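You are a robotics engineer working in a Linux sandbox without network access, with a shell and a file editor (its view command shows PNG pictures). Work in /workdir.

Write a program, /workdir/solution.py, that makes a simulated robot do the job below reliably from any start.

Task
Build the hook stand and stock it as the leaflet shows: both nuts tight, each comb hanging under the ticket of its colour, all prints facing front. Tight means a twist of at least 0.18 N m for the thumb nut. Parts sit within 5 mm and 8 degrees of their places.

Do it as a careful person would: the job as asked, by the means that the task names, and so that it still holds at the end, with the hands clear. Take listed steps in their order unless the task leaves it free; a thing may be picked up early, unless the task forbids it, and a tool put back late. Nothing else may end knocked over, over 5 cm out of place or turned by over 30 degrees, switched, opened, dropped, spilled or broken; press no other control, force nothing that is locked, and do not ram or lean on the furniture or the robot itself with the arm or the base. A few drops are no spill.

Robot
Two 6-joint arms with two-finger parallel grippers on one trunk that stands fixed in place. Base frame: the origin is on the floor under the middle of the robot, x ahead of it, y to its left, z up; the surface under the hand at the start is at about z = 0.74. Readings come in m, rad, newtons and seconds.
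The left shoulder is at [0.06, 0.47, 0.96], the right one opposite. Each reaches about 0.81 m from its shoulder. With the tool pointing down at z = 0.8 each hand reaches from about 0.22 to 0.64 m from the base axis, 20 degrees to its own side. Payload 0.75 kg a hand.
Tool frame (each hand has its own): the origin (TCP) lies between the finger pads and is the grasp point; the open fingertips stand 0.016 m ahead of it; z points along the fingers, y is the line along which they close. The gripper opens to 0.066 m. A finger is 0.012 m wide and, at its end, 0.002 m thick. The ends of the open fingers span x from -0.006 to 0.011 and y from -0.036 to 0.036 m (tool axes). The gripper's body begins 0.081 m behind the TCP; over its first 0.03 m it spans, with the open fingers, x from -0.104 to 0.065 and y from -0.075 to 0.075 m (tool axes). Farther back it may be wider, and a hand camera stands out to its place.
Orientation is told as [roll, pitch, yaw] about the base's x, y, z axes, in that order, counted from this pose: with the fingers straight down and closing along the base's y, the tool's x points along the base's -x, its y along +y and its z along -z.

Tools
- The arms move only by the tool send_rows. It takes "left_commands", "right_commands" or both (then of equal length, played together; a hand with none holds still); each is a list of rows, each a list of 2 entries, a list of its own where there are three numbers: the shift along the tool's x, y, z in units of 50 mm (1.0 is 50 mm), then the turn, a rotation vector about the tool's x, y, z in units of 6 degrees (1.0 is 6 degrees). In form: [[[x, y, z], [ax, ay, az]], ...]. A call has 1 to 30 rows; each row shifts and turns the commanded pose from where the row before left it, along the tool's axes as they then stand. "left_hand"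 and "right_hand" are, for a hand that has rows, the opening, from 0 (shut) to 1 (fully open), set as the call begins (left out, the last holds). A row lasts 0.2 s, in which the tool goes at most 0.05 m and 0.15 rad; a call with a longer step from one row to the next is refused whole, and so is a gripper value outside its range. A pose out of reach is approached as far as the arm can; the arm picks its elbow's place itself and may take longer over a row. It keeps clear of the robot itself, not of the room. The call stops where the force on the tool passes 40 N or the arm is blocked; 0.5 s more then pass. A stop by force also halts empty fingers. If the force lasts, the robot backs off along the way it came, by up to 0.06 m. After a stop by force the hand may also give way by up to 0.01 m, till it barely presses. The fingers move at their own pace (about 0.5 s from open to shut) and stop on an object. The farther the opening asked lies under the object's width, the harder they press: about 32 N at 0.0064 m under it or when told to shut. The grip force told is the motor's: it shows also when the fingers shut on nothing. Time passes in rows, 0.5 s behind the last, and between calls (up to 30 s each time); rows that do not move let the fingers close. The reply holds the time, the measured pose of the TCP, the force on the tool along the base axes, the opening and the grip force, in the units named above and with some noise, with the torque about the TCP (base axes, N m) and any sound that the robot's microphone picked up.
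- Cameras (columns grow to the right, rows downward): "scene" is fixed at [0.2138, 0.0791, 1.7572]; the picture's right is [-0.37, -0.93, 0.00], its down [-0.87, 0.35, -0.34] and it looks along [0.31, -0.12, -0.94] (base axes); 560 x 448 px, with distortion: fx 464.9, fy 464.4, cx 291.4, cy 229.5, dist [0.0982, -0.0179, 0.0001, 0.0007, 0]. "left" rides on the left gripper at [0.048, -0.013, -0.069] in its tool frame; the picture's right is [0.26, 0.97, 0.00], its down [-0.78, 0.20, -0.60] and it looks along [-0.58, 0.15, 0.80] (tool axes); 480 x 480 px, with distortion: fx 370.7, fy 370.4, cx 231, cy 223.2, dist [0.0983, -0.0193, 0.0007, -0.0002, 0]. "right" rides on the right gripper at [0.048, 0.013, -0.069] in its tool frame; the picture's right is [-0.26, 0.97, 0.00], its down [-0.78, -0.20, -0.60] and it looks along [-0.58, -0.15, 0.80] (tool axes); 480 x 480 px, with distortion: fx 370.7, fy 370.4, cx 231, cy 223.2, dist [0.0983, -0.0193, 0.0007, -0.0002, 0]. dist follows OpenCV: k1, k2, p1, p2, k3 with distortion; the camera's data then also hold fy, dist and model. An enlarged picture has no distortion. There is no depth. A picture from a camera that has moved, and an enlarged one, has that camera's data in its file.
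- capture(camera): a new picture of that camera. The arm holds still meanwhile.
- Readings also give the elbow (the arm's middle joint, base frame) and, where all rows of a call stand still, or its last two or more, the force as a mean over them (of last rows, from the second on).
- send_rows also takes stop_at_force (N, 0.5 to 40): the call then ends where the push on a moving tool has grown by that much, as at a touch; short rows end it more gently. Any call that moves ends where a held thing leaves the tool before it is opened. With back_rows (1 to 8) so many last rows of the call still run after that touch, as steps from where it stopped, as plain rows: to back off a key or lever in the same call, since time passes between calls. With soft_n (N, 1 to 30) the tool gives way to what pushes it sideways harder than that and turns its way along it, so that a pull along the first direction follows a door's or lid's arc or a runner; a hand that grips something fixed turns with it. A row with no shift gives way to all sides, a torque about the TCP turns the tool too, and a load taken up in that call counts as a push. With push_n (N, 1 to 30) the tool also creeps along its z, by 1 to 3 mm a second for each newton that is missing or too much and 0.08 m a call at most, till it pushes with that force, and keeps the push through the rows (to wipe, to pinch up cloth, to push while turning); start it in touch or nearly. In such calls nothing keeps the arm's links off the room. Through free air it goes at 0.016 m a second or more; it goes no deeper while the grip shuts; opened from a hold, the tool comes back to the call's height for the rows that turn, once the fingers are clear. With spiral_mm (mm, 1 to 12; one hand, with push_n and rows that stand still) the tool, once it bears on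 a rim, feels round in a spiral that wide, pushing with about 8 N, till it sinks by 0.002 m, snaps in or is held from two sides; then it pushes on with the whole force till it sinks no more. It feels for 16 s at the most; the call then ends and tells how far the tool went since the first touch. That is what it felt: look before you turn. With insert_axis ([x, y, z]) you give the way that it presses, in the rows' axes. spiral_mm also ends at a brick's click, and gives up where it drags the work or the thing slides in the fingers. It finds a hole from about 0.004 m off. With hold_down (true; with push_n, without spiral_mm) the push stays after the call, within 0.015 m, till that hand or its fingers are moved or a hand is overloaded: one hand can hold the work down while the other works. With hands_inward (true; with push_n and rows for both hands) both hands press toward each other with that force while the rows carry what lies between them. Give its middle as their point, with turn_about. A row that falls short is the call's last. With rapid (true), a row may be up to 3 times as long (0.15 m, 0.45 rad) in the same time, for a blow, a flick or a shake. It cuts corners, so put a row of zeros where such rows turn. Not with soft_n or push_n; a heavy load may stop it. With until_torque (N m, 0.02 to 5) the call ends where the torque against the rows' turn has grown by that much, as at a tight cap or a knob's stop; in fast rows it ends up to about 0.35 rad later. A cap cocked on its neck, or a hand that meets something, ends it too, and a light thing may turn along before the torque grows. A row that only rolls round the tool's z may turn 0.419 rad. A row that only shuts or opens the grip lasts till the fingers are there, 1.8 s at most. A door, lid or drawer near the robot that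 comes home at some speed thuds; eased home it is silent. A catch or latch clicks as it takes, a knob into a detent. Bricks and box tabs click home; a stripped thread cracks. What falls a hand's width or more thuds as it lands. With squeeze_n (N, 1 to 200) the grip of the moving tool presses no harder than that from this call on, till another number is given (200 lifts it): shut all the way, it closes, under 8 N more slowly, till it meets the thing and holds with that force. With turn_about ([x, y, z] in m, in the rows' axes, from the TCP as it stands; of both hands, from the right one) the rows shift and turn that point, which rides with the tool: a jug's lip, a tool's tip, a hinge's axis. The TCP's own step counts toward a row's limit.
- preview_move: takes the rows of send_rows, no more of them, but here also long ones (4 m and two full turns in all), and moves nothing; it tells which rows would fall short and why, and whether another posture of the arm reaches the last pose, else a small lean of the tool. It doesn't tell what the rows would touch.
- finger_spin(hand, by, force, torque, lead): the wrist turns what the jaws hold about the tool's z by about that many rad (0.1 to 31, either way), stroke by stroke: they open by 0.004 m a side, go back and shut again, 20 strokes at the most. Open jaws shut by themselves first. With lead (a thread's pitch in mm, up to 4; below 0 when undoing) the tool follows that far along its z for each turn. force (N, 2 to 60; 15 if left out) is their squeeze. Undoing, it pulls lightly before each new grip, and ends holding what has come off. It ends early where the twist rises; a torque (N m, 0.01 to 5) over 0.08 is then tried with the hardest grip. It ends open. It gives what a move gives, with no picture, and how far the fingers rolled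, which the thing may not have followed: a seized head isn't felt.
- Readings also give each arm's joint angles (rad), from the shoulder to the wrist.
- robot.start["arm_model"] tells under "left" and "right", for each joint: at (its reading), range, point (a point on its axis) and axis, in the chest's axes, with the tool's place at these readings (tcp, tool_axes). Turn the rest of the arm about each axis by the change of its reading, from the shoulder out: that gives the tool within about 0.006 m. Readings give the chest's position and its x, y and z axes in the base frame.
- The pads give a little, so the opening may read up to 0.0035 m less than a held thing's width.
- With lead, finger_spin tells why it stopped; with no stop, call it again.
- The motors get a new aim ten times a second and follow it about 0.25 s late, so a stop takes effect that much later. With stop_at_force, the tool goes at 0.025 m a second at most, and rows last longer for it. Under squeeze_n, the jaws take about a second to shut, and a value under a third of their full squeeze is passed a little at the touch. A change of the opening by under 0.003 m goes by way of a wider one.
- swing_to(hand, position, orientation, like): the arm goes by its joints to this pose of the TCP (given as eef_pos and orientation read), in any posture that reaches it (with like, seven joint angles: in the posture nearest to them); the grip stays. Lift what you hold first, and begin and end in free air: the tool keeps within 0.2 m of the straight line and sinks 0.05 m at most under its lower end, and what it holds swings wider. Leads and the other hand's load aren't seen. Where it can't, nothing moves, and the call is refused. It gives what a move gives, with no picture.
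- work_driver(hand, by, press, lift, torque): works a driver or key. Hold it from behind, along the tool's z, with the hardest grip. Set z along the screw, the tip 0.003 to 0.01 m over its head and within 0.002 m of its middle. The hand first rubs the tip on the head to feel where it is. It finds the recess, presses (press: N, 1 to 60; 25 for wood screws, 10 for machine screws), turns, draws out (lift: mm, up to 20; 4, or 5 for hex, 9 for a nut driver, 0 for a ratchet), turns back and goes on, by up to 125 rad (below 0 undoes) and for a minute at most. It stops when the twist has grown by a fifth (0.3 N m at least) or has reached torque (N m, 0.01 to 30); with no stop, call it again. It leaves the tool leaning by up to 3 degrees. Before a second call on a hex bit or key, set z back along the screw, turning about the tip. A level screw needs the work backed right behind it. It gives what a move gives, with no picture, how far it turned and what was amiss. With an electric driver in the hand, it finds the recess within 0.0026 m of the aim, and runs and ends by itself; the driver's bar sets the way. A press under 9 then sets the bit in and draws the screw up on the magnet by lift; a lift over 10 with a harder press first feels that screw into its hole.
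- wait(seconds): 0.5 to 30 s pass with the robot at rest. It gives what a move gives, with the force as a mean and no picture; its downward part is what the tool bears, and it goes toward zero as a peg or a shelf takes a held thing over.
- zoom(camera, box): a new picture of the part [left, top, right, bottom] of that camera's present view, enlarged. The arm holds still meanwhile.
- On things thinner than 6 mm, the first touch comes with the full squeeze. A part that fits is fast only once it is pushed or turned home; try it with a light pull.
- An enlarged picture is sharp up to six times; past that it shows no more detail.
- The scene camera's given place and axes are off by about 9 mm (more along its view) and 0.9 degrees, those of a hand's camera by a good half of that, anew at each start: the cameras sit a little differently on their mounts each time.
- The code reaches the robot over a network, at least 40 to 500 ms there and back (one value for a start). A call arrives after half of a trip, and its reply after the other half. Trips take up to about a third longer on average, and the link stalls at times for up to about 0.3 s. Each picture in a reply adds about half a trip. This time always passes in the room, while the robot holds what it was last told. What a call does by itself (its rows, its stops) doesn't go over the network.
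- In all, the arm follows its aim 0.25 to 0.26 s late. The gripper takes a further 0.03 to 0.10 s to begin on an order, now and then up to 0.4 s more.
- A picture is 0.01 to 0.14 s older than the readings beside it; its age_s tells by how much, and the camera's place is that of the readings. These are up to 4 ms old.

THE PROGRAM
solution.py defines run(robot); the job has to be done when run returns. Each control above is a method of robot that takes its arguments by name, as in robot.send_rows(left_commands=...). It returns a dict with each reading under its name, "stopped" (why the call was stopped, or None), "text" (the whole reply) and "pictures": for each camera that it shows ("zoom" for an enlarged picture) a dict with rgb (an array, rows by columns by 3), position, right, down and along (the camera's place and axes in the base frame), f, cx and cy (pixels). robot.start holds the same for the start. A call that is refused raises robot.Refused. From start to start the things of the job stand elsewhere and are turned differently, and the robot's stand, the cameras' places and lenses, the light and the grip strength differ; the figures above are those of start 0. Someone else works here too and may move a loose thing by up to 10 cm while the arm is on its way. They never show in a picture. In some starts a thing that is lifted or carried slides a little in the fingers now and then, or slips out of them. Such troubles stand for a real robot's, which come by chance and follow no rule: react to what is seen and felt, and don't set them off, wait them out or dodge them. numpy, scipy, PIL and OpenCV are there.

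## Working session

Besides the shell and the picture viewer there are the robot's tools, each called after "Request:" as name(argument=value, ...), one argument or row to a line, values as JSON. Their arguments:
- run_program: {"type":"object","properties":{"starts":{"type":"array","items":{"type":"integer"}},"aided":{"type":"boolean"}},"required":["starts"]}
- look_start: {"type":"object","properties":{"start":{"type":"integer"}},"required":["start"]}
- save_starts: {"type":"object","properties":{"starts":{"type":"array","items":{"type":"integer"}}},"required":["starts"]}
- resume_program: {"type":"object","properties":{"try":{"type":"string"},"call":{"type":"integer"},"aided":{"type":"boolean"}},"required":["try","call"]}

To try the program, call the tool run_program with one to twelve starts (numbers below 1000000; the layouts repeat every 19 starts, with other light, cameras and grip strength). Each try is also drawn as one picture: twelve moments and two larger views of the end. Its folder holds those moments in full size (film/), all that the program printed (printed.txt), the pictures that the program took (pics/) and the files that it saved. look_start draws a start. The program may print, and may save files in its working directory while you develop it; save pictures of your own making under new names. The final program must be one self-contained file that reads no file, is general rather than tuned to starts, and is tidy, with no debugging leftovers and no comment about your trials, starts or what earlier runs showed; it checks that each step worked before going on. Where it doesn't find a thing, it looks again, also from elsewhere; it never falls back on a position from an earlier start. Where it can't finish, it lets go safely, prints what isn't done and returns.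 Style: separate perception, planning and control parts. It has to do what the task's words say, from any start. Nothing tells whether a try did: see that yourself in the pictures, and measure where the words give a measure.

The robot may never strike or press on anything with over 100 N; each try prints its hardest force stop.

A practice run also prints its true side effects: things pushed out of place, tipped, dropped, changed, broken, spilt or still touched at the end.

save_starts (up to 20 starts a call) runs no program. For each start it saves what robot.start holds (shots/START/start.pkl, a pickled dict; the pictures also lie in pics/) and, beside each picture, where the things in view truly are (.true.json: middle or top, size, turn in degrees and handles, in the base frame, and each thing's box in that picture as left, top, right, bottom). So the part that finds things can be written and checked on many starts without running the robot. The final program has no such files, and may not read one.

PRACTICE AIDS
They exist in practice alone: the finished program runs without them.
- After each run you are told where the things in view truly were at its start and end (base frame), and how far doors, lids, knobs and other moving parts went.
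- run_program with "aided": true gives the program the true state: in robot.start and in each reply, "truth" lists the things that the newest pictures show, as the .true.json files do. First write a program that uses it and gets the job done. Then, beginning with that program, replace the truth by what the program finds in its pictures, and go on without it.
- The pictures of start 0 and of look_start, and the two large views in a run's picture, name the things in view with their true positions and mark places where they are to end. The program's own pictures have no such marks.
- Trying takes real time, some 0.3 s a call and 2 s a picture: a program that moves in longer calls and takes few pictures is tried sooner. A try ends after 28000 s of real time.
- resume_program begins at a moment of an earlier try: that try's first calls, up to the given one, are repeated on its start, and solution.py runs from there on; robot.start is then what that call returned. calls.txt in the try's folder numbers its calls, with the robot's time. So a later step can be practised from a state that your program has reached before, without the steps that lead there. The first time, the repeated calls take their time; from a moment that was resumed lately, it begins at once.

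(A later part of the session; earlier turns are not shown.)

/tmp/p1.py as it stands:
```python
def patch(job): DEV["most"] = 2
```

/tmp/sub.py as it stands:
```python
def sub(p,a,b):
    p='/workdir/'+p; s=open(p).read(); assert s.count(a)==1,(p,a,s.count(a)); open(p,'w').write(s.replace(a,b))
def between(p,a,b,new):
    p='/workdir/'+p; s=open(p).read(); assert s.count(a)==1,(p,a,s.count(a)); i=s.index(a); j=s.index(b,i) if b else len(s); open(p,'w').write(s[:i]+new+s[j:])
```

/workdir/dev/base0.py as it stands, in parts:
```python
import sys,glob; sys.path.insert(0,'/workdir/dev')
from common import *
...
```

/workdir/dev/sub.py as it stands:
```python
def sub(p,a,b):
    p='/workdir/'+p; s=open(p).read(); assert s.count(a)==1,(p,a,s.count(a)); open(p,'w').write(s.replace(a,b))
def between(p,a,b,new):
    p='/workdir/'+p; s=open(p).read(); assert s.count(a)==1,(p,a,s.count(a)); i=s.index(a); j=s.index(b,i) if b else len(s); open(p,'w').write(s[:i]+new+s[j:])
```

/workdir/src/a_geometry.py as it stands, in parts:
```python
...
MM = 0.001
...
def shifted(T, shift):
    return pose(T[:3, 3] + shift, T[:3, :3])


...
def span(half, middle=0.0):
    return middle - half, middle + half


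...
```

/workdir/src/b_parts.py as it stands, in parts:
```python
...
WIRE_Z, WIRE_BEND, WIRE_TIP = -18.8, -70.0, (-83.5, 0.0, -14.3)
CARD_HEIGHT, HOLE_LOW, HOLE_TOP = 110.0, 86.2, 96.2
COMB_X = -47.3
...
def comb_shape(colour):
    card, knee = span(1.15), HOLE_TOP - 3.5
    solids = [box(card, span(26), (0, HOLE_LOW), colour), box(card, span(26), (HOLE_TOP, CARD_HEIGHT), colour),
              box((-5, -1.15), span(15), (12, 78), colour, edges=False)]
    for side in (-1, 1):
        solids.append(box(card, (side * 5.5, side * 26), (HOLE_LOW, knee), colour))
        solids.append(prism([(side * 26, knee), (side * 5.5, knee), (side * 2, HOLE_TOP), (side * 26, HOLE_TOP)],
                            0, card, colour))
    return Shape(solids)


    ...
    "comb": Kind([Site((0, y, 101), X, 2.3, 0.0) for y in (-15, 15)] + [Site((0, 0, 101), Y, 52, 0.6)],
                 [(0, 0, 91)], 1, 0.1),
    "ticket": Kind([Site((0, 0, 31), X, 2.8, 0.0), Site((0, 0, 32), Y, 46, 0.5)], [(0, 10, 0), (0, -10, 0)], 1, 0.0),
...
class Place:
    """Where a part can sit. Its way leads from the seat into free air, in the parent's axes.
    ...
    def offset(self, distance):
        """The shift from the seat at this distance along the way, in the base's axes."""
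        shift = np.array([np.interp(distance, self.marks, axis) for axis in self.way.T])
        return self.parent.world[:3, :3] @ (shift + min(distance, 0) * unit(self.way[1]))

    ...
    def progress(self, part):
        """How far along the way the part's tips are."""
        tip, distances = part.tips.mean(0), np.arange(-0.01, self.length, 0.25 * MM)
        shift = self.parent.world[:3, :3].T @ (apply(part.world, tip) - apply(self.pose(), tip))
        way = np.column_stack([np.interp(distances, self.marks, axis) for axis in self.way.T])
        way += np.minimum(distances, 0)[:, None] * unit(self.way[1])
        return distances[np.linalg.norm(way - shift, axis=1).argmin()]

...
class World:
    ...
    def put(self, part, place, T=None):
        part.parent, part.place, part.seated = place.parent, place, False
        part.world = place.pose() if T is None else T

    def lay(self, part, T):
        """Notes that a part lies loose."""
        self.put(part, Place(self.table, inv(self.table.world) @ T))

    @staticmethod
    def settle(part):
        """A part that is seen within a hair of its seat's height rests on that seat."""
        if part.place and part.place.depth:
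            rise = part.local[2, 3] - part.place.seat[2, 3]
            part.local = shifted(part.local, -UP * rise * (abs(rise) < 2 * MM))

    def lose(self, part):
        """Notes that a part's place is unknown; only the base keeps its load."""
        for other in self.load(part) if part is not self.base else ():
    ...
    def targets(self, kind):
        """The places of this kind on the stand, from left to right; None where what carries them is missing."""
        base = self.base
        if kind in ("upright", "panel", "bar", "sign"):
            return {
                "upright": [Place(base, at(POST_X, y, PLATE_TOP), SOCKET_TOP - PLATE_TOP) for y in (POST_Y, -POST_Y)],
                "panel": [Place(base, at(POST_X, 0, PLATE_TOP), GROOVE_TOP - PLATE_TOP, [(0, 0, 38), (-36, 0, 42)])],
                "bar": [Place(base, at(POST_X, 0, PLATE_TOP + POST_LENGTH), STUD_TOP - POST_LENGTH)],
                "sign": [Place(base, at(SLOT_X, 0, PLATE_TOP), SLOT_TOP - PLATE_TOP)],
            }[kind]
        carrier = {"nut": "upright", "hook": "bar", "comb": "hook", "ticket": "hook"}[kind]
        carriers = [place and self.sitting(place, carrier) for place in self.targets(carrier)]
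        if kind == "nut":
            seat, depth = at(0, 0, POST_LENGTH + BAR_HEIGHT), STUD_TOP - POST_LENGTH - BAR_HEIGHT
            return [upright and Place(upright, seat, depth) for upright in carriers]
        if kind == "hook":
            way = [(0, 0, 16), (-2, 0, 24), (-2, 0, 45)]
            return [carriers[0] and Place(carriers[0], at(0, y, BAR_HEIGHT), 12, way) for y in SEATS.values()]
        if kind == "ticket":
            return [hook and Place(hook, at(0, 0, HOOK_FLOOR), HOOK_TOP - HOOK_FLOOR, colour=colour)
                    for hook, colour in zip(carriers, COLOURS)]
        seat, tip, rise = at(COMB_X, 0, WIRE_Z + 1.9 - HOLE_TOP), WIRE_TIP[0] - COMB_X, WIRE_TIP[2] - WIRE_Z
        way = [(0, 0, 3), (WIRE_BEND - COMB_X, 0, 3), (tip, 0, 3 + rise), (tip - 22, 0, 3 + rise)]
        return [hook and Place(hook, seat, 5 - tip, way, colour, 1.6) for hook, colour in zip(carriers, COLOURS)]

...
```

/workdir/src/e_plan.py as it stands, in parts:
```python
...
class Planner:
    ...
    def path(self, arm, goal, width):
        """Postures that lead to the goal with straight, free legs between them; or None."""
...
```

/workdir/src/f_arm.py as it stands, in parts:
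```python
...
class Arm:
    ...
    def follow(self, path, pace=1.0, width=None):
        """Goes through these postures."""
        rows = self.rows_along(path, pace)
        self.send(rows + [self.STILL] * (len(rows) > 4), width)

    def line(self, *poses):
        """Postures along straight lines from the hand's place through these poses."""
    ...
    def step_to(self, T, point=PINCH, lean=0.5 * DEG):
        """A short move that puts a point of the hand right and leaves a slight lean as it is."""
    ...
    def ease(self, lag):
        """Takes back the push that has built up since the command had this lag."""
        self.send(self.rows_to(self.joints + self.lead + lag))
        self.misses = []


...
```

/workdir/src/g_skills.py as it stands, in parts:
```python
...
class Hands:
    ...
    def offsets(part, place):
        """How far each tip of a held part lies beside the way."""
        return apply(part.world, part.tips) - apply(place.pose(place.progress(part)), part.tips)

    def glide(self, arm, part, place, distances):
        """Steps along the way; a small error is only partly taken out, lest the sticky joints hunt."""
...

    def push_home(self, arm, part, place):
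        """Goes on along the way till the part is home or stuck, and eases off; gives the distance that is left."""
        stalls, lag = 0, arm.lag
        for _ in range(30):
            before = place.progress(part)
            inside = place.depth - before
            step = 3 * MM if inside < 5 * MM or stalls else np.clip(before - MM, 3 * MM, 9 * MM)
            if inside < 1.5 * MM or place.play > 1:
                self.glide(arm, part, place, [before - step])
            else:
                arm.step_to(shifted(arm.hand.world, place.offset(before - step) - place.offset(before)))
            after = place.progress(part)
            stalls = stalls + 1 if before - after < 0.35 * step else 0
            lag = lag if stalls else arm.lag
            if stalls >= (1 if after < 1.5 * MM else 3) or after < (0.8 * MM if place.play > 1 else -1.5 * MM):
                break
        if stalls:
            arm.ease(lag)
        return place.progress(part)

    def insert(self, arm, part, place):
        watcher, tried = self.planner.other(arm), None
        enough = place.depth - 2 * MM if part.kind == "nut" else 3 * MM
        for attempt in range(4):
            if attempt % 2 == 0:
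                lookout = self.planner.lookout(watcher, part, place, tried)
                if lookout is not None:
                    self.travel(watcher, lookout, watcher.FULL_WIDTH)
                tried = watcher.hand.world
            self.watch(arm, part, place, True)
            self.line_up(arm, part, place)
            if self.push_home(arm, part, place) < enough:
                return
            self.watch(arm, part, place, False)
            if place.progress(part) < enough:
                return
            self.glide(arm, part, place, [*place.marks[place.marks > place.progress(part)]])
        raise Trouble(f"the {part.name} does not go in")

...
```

View /workdir/pics/a.png

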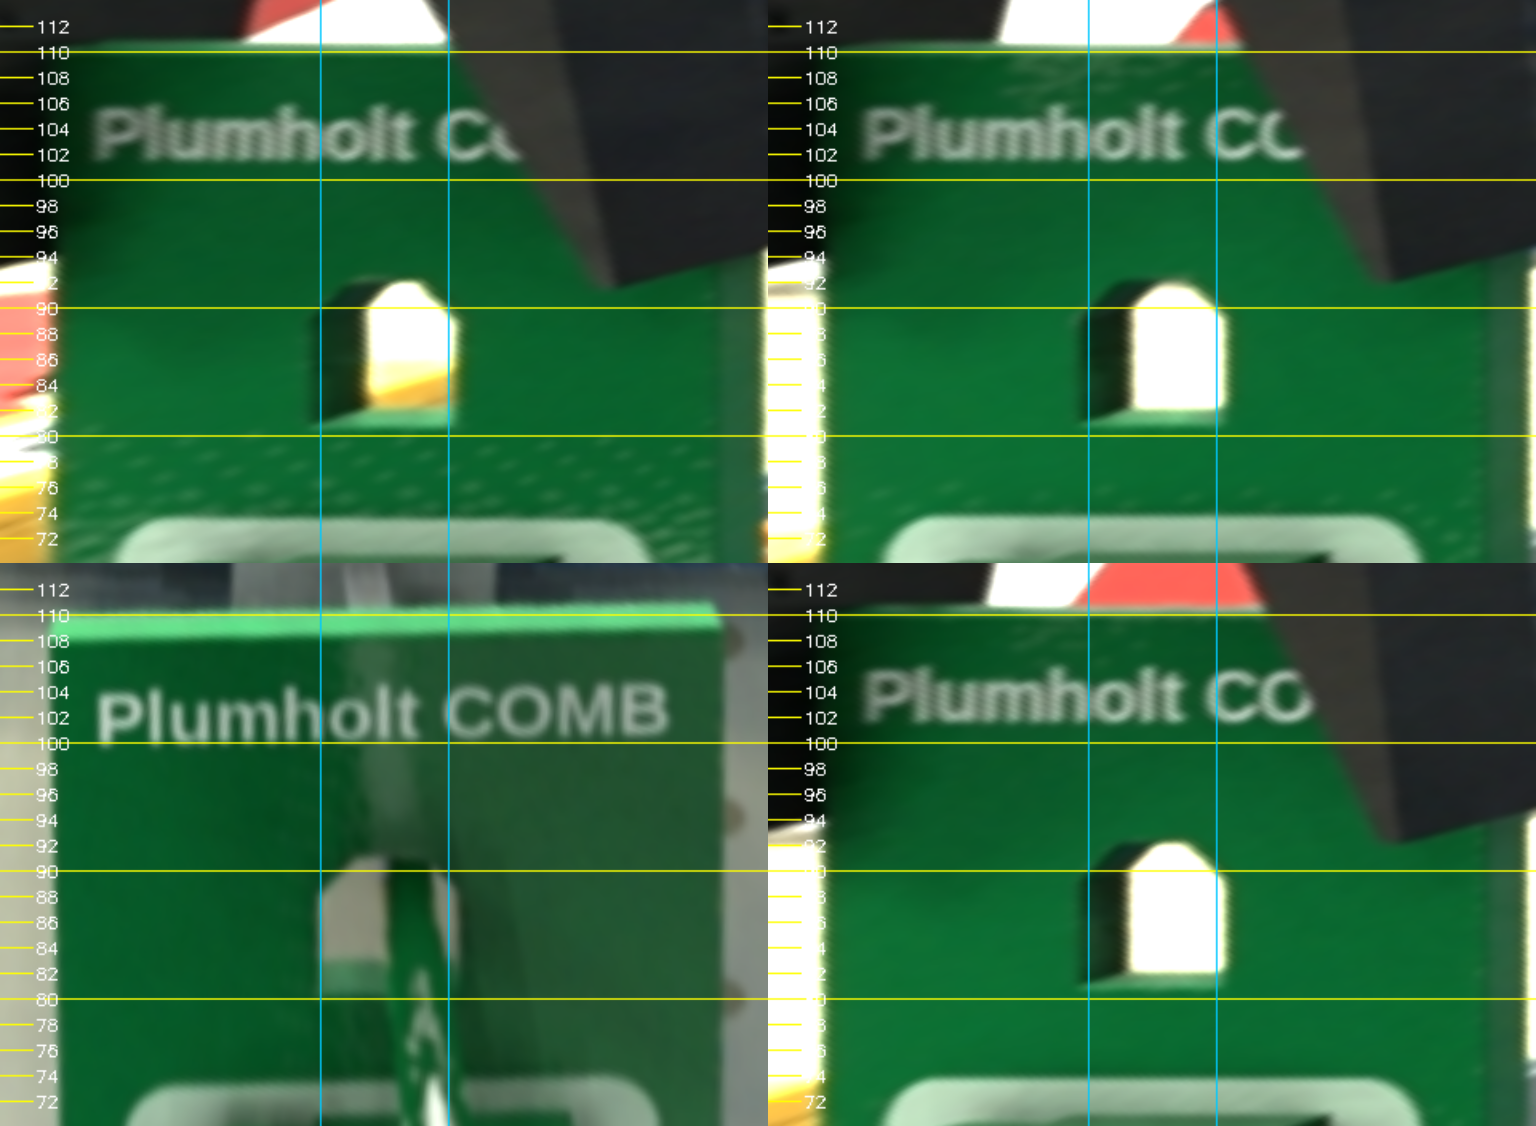

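```bash
cd /workdir && cat > /tmp/e6.py <<'EOF'
import sys; sys.path.insert(0,'/workdir/dev')
from sub import *
sub('src/b_parts.py','110.0, 86.2, 96.2','110.0, 81.0, 92.0')
sub('src/b_parts.py','span(1.15), HOLE_TOP - 3.5','span(1.15), HOLE_TOP - 3')
sub('src/b_parts.py','span(15), (12, 78)','span(15), (12, 71)')
sub('src/b_parts.py','(side * 2, HOLE_TOP)','(side * 2.5, HOLE_TOP)')
sub('src/b_parts.py','[(0, 0, 91)], 1, 0.1)','[(0, 0, 86.5)], 1, 0.1)')
sub('src/b_parts.py','''        way = [(0, 0, 3), (WIRE_BEND - COMB_X, 0, 3), (tip, 0, 3 + rise), (tip - 22, 0, 3 + rise)]
        return [hook and Place(hook, seat, 5 - tip, way, colour, 1.6)''','''        way = [(0, 0, 3.4), (WIRE_BEND - COMB_X, 0, 3.4), (tip, 0, 3.4 + rise), (tip - 22, 0, 3.4 + rise)]
        return [hook and Place(hook, seat, 6.5 - tip, way, colour, 2.2)''')
between('src/g_skills.py','''    @staticmethod
    def undock(arm):''','''    @staticmethod
    def take_hold''','''    def undock(self, arm):
        """Draws a held part out along the way of its place; off a wire it goes in short steps."""
        part, place, hand = arm.held, arm.dock, arm.hand.world
        now = max(place.progress(part), 0)
        if place.play > 1:
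            self.glide(arm, part, place, [*np.arange(now + 3.4 * MM, place.depth + 8 * MM, 8 * MM), place.length])
        else:
            lifts = [shifted(hand, place.offset(s) - place.offset(now)) for s in place.marks[place.marks > now]]
            arm.follow(arm.line(*lifts), 0.25)
        arm.dock = arm.opening = None

''')
between('src/g_skills.py','    def push_home(','    def insert(','''    def push_home(self, arm, part, place):
        """Goes on along the way till the part is home or stuck, and eases off; gives the distance that is left."""
        stalls, lag = 0, arm.lag
        for _ in range(30):
            before = place.progress(part)
            inside = place.depth - before
            step = 3 * MM if inside < 5 * MM or stalls else np.clip(before - MM, 3 * MM, 9 * MM)
            if place.play > 1:
                self.glide(arm, part, place, [max(before - step, 1.8 * MM)])
            elif inside < 1.5 * MM:
                self.glide(arm, part, place, [before - step])
            else:
                arm.step_to(shifted(arm.hand.world, place.offset(before - step) - place.offset(before)))
            after = place.progress(part)
            if place.play > 1 and after < 4 * MM and np.linalg.norm(self.offsets(part, place)) < 1.5 * MM:
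                return 0.0
            stalls = stalls + 1 if before - after < 0.35 * step else 0
            lag = lag if stalls else arm.lag
            if stalls >= (1 if after < 1.5 * MM else 3) or after < -1.5 * MM:
                break
        if stalls:
            arm.ease(lag)
        return place.progress(part)

''')
sub('src/g_skills.py','''            self.glide(arm, part, place, [*place.marks[place.marks > place.progress(part)]])
''','''            self.glide(arm, part, place, np.arange(place.progress(part), place.depth + 14 * MM, 7 * MM)[1:])
''')
sub('src/g_skills.py','''        enough = place.depth - 2 * MM if part.kind == "nut" else 3 * MM
''','''        enough = place.depth - 2 * MM if part.kind == "nut" else 3 * MM * max(place.play - 0.5, 1)
''')
EOF
python3 /tmp/e6.py; ./mk.sh 026_start0:816 sign /tmp/p1.py
```

```text
(no output)
```

Request:
resume_program(
  try="026_start0",
  call=816,
  aided=true,
)

```text
start 0: the program ran to its end; ended at 1872 s after 429 calls; force stops 0; side effects: none; picture: runs/027_start0/film.png
truly, at the start (base frame, m): hook stand base middle [0.577, -0.004, 0.762], turned -97.0 degrees; upright middle [0.655, 0.245, 0.829], turned -90.0 degrees; upright middle [0.655, 0.305, 0.829], turned -90.0 degrees; dotted back panel middle [0.52, 0.38, 0.812], turned 0.0 degrees; hook bar middle [0.438, -0.027, 0.751], turned -88.0 degrees; display hook middle [0.434, -0.233, 0.779], turned -90.0 degrees; green comb middle [0.647, -0.335, 0.801], turned -90.0 degrees; green ticket middle [0.465, 0.24, 0.766], turned -90.0 degrees; display hook middle [0.434, -0.285, 0.779], turned -90.0 degrees; pink comb middle [0.567, -0.255, 0.801], turned -90.0 degrees; pink ticket middle [0.545, 0.24,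 0.766], turned -90.0 degrees; display hook middle [0.434, -0.337, 0.779], turned -90.0 degrees; orange comb middle [0.647, -0.255, 0.801], turned -90.0 degrees; orange ticket middle [0.465, 0.31, 0.766], turned -90.0 degrees; display hook middle [0.434, -0.389, 0.779], turned -90.0 degrees; purple comb middle [0.567, -0.335, 0.801], turned -90.0 degrees
truly, at the end (base frame, m): hook stand base middle [0.386, 0.004, 0.762], turned -90.0 degrees; upright middle [0.43, -0.146, 0.837], turned 179.0 degrees; upright middle [0.428, 0.154, 0.837], turned 179.0 degrees; dotted back panel middle [0.432, 0.004, 0.82], turned -90.0 degrees; hook bar middle [0.43, 0.006, 0.9], turned -90.0 degrees; display hook middle [0.394, -0.098, 0.902], turned -90.0 degrees; green comb middle [0.384, 0.107, 0.855], turned -89.0 degrees; green ticket middle [0.427, 0.107, 0.933], turned -90.0 degrees; display hook middle [0.394, -0.029, 0.902], turned -90.0 degrees; pink comb middle [0.383, 0.039, 0.855], turned -88.0 degrees; pink ticket middle [0.427, 0.039, 0.933], turned -90.0 degrees; display hook middle [0.393, 0.107, 0.902], turned -90.0 degrees; orange comb middle [0.385, -0.029, 0.855], turned -89.0 degrees; orange ticket middle [0.427, -0.029, 0.933], turned -90.0 degrees; display hook middle [0.393, 0.039, 0.902], turned -90.0 degrees; purple comb middle [0.384, -0.098, 0.855], turned -90.0 degrees
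real 808 cpu 162
```

```bash
cd /workdir && grep -E "CARRY|done|CHECK|watch" runs/027_start0/log.txt | cut -c1-230
```

```text
[816 1227s 115r] CARRY green comb right cost 4.67 width 52 open [66. 66.] from [ 649.8 -336.7  746.     0.4    1.5] to [381.5 -31.5 799.3   1.    0.6] depth 43 z [ 5.2  0.  -8.5] [ 5.1  0.1 -8.6] xz -0.5 strain 0.00 0.00
[837 1258s 150r]   watch: s 62.0 off [ 0.  -1.4 -1.1] turn 1.3 spread [1.2 1.8 1.5 2.1 1.7 1.7]
[844 1267s 162r]   watch: s 44.3 off [ 0.  -0.6  0.7] turn 1.6 spread [1.4 2.3 1.8 2.4 2.3 2.3]
[856 1281s 179r]  done; misfit [0.8 1.8] True
[856 1281s 179r] CHECKPOINT 856 
[856 1281s 180r] CARRY green comb left cost 1.03 width 52 open [66. 66.] from [382.9 -33.7 799.2   1.    1.9] to [379.4 101.  800.    2.    0.4] depth 43 z [ 6.5 -0.1 -7.6] [ 6.5  0.2 -7.6] xz 0.7 strain 0.10 0.00
[883 1331s 231r]   watch: s 62.3 off [-3.5  0.1 -0.1] turn 2.8 spread [0.8 1.4 1.5 2.8 1.3 1.5]
[890 1339s 242r]   watch: s 45.8 off [-0.1  0.2 -0.5] turn 1.1 spread [0.9 1.4 1.7 3.1 2.  1.7]
[902 1352s 258r]  done; misfit [1.9 0.8] True
[902 1352s 258r] CHECKPOINT 902 
[902 1352s 258r] CARRY pink comb right cost 0.82 width 2 open [20.3 12.3] from [ 569.2 -257.2  746.     0.4    1.5] to [382.   35.7 799.1   0.5   0.9] depth 43 z [ 0.2  5.  -8.7] [ 0.1  5.  -8.7] xz -0.5 strain 0.00 0.00
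[923 1399s 306r]   watch: s 55.5 off [ 0.2 -4.7 -5.9] turn 2.0 spread [2.8 2.5 4.  3.6 1.6 2.3]
[929 1407s 317r]   watch: s 47.8 off [ 0.1 -1.4 -1. ] turn 1.2 spread [2.3 2.1 3.2 4.3 2.2 2.3]
[942 1423s 337r]  done; misfit [4.4 1.4] False
[942 1423s 337r] CHECKPOINT 942 
[942 1423s 338r] CARRY pink comb left cost 1.08 width 2 open [12.3 20.3] from [386.   34.8 799.6   0.4   1.2] to [381.7  35.7 799.6   1.2   0.3] depth 43 z [ 0.1 -1.9 -9.8] [ 0.1 -1.7 -9.8] xz -0.2 strain 0.00 0.00
[966 1463s 378r]   watch: s 62.3 off [-0.3  0.3 -1.2] turn 2.7 spread [1.7 3.  4.  4.9 2.6 2.4]
[973 1472s 389r]   watch: s 44.8 off [-0.   0.1  0.6] turn 0.7 spread [ 3.1  4.2  4.7 13.   4.1  3.4]
[985 1487s 404r]  done; misfit [1.6 1.2] True
[985 1487s 404r] CHECKPOINT 985 
[985 1487s 405r] CARRY orange comb right cost 2.58 width 52 open [66. 62.] from [ 649.2 -256.7  746.     0.4    1.5] to [382.4 -31.6 799.3  -0.1   0.6] depth 43 z [ 5.2  0.  -8.5] [ 5.1 -0.  -8.6] xz 0.5 strain 0.01 0.00
[1006 1528s 442r]   watch: s 59.8 off [ 0.1  1.1 -0.7] turn 2.6 spread [0.8 1.3 1.9 2.4 1.4 1.4]
[1013 1537s 452r]   watch: s 44.8 off [-0.1  0.5  2.5] turn 1.4 spread [0.8 1.4 2.  2.9 1.9 1.4]
[1026 1551s 467r]  done; misfit [2.1 0.3] True
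[1026 1551s 467r] CHECKPOINT 1026 
[1026 1551s 467r] CARRY purple comb right cost 0.44 width 2 open [20.3 20.3] from [ 569.8 -337.2  746.     0.4    1.5] to [384.1 -99.9 798.6   1.    0.8] depth 43 z [ 0.2  1.7 -9.8] [ 0.1  1.7 -9.9] xz -0.2 strain 0.00 0.00
[1047 1582s 497r]   watch: s 59.0 off [ 0.  -4.6 -1.9] turn 0.3 spread [2.2 3.3 4.2 3.3 2.8 2.3]
[1054 1592s 507r]   watch: s 46.8 off [-0.  -1.7  0.2] turn 0.7 spread [1.5 2.5 2.7 3.  2.1 2.2]
[1066 1606s 521r]  done; misfit [1.4 1.2] True
[1066 1606s 521r] CHECKPOINT 1066 
[1066 1606s 522r] CARRY purple ticket left cost 1.49 width 3 open [20.8 20.8] from [540.3 307.6 746.    0.4   0. ] to [429.5 -98.6 910.   -0.    0.6] depth 11 z [ 0.1 -7.7 -6.4] [ 0.  -7.7 -6.4] xz -0.8 strain 0.12 0.46
[1086 1648s 562r]   watch: s 25.0 off [16.3  0.1  0.7 16.7  0.1  0.6] turn 1.8 spread [1.5 1.7 1.8 2.7 2.3 1.7]
[1092 1657s 572r]   watch: s 17.8 off [ 0.2 -2.  -0.2  0.2 -2.   0. ] turn 2.1 spread [1.1 1.7 1.5 3.2 2.2 2.1]
[1101 1667s 585r]   watch: s 12.3 off [ 0.4 -2.1 -0.1  0.4 -2.1  0.2] turn 1.9 spread [1.2 1.9 1.6 3.3 2.8 2. ]
[1106 1672s 595r]   watch: s 21.3 off [ 1.   1.7  0.3  0.7  1.7 -0.3] turn 2.3 spread [1.1 1.8 1.5 3.1 2.4 1.8]
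[1112 1681s 604r]   watch: s 16.3 off [ 0.5  0.4 -0.2  0.5  0.4  0.1] turn 1.1 spread [1.1 1.8 1.3 2.8 2.3 1.9]
[1125 1696s 626r]  done; misfit [1.3 3.1] True
[1125 1696s 626r] CHECKPOINT 1125 
[1125 1696s 626r] CARRY orange ticket left cost 0.55 width 3 open [20.8 20.8] from [460.3 307.  746.    0.4   0. ] to [426.6 -31.1 911.    1.    1. ] depth 11 z [ 0.  -6.4 -7.7] [ 0.2 -6.3 -7.7] xz -0.6 strain 0.00 0.14
[1145 1725s 658r]   watch: s 31.0 off [ 5.3 -2.8  4.   5.6 -2.8  4.1] turn 2.1 spread [1.  1.5 1.  2.4 2.  1.7]
[1152 1738s 670r]   watch: s 15.5 off [-0.3 -0.2 -0.  -0.2 -0.2 -0. ] turn 0.3 spread [0.9 1.6 1.1 2.6 2.1 1.7]
[1165 1754s 689r]  done; misfit [1.2 3.4] True
[1165 1754s 689r] CHECKPOINT 1165 
[1165 1754s 690r] CARRY pink ticket left cost 0.22 width 3 open [20.8 20.8] from [540.8 237.6 746.    0.4   0. ] to [426.2  36.8 911.1   1.1   1.2] depth 11 z [ 0.  -5.  -8.7] [ 0.1 -4.8 -8.8] xz 0.5 strain 0.00 0.00
[1183 1781s 717r]   watch: s 31.0 off [ 3.1 -0.7  6.8  3.1 -0.7  6.8] turn 3.0 spread [1.3 1.9 1.5 3.6 2.1 2.2]
[1190 1794s 729r]   watch: s 15.5 off [-0.4 -1.4 -0.  -0.3 -1.4 -0.2] turn 0.7 spread [1.1 1.6 1.3 2.8 2.3 1.8]
[1204 1810s 750r]  done; misfit [1.2 3.6] True
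[1204 1810s 750r] CHECKPOINT 1204 
[1204 1810s 750r] CARRY green ticket left cost 0.06 width 3 open [20.8 20.8] from [460.9 237.  746.    0.4   0. ] to [425.3 103.3 911.3   0.6   0.9] depth 11 z [ 0.  -1.7 -9.8] [ 0.2 -1.7 -9.8] xz 0.2 strain 0.00 0.00
[1225 1847s 781r]   watch: s 31.0 off [5.7 2.5 1.1 5.9 2.5 1.1] turn 2.5 spread [1.8 1.2 1.  2.2 2.8 2.7]
[1232 1856s 791r]   watch: s 13.0 off [-1.  -1.  -0.1 -1.1 -1.   0. ] turn 0.4 spread [2.1 1.  1.  2.4 2.9 3. ]
[1245 1871s 808r]  done; misfit [1.1 2.1] True
[1245 1871s 808r] CHECKPOINT 1245 
```

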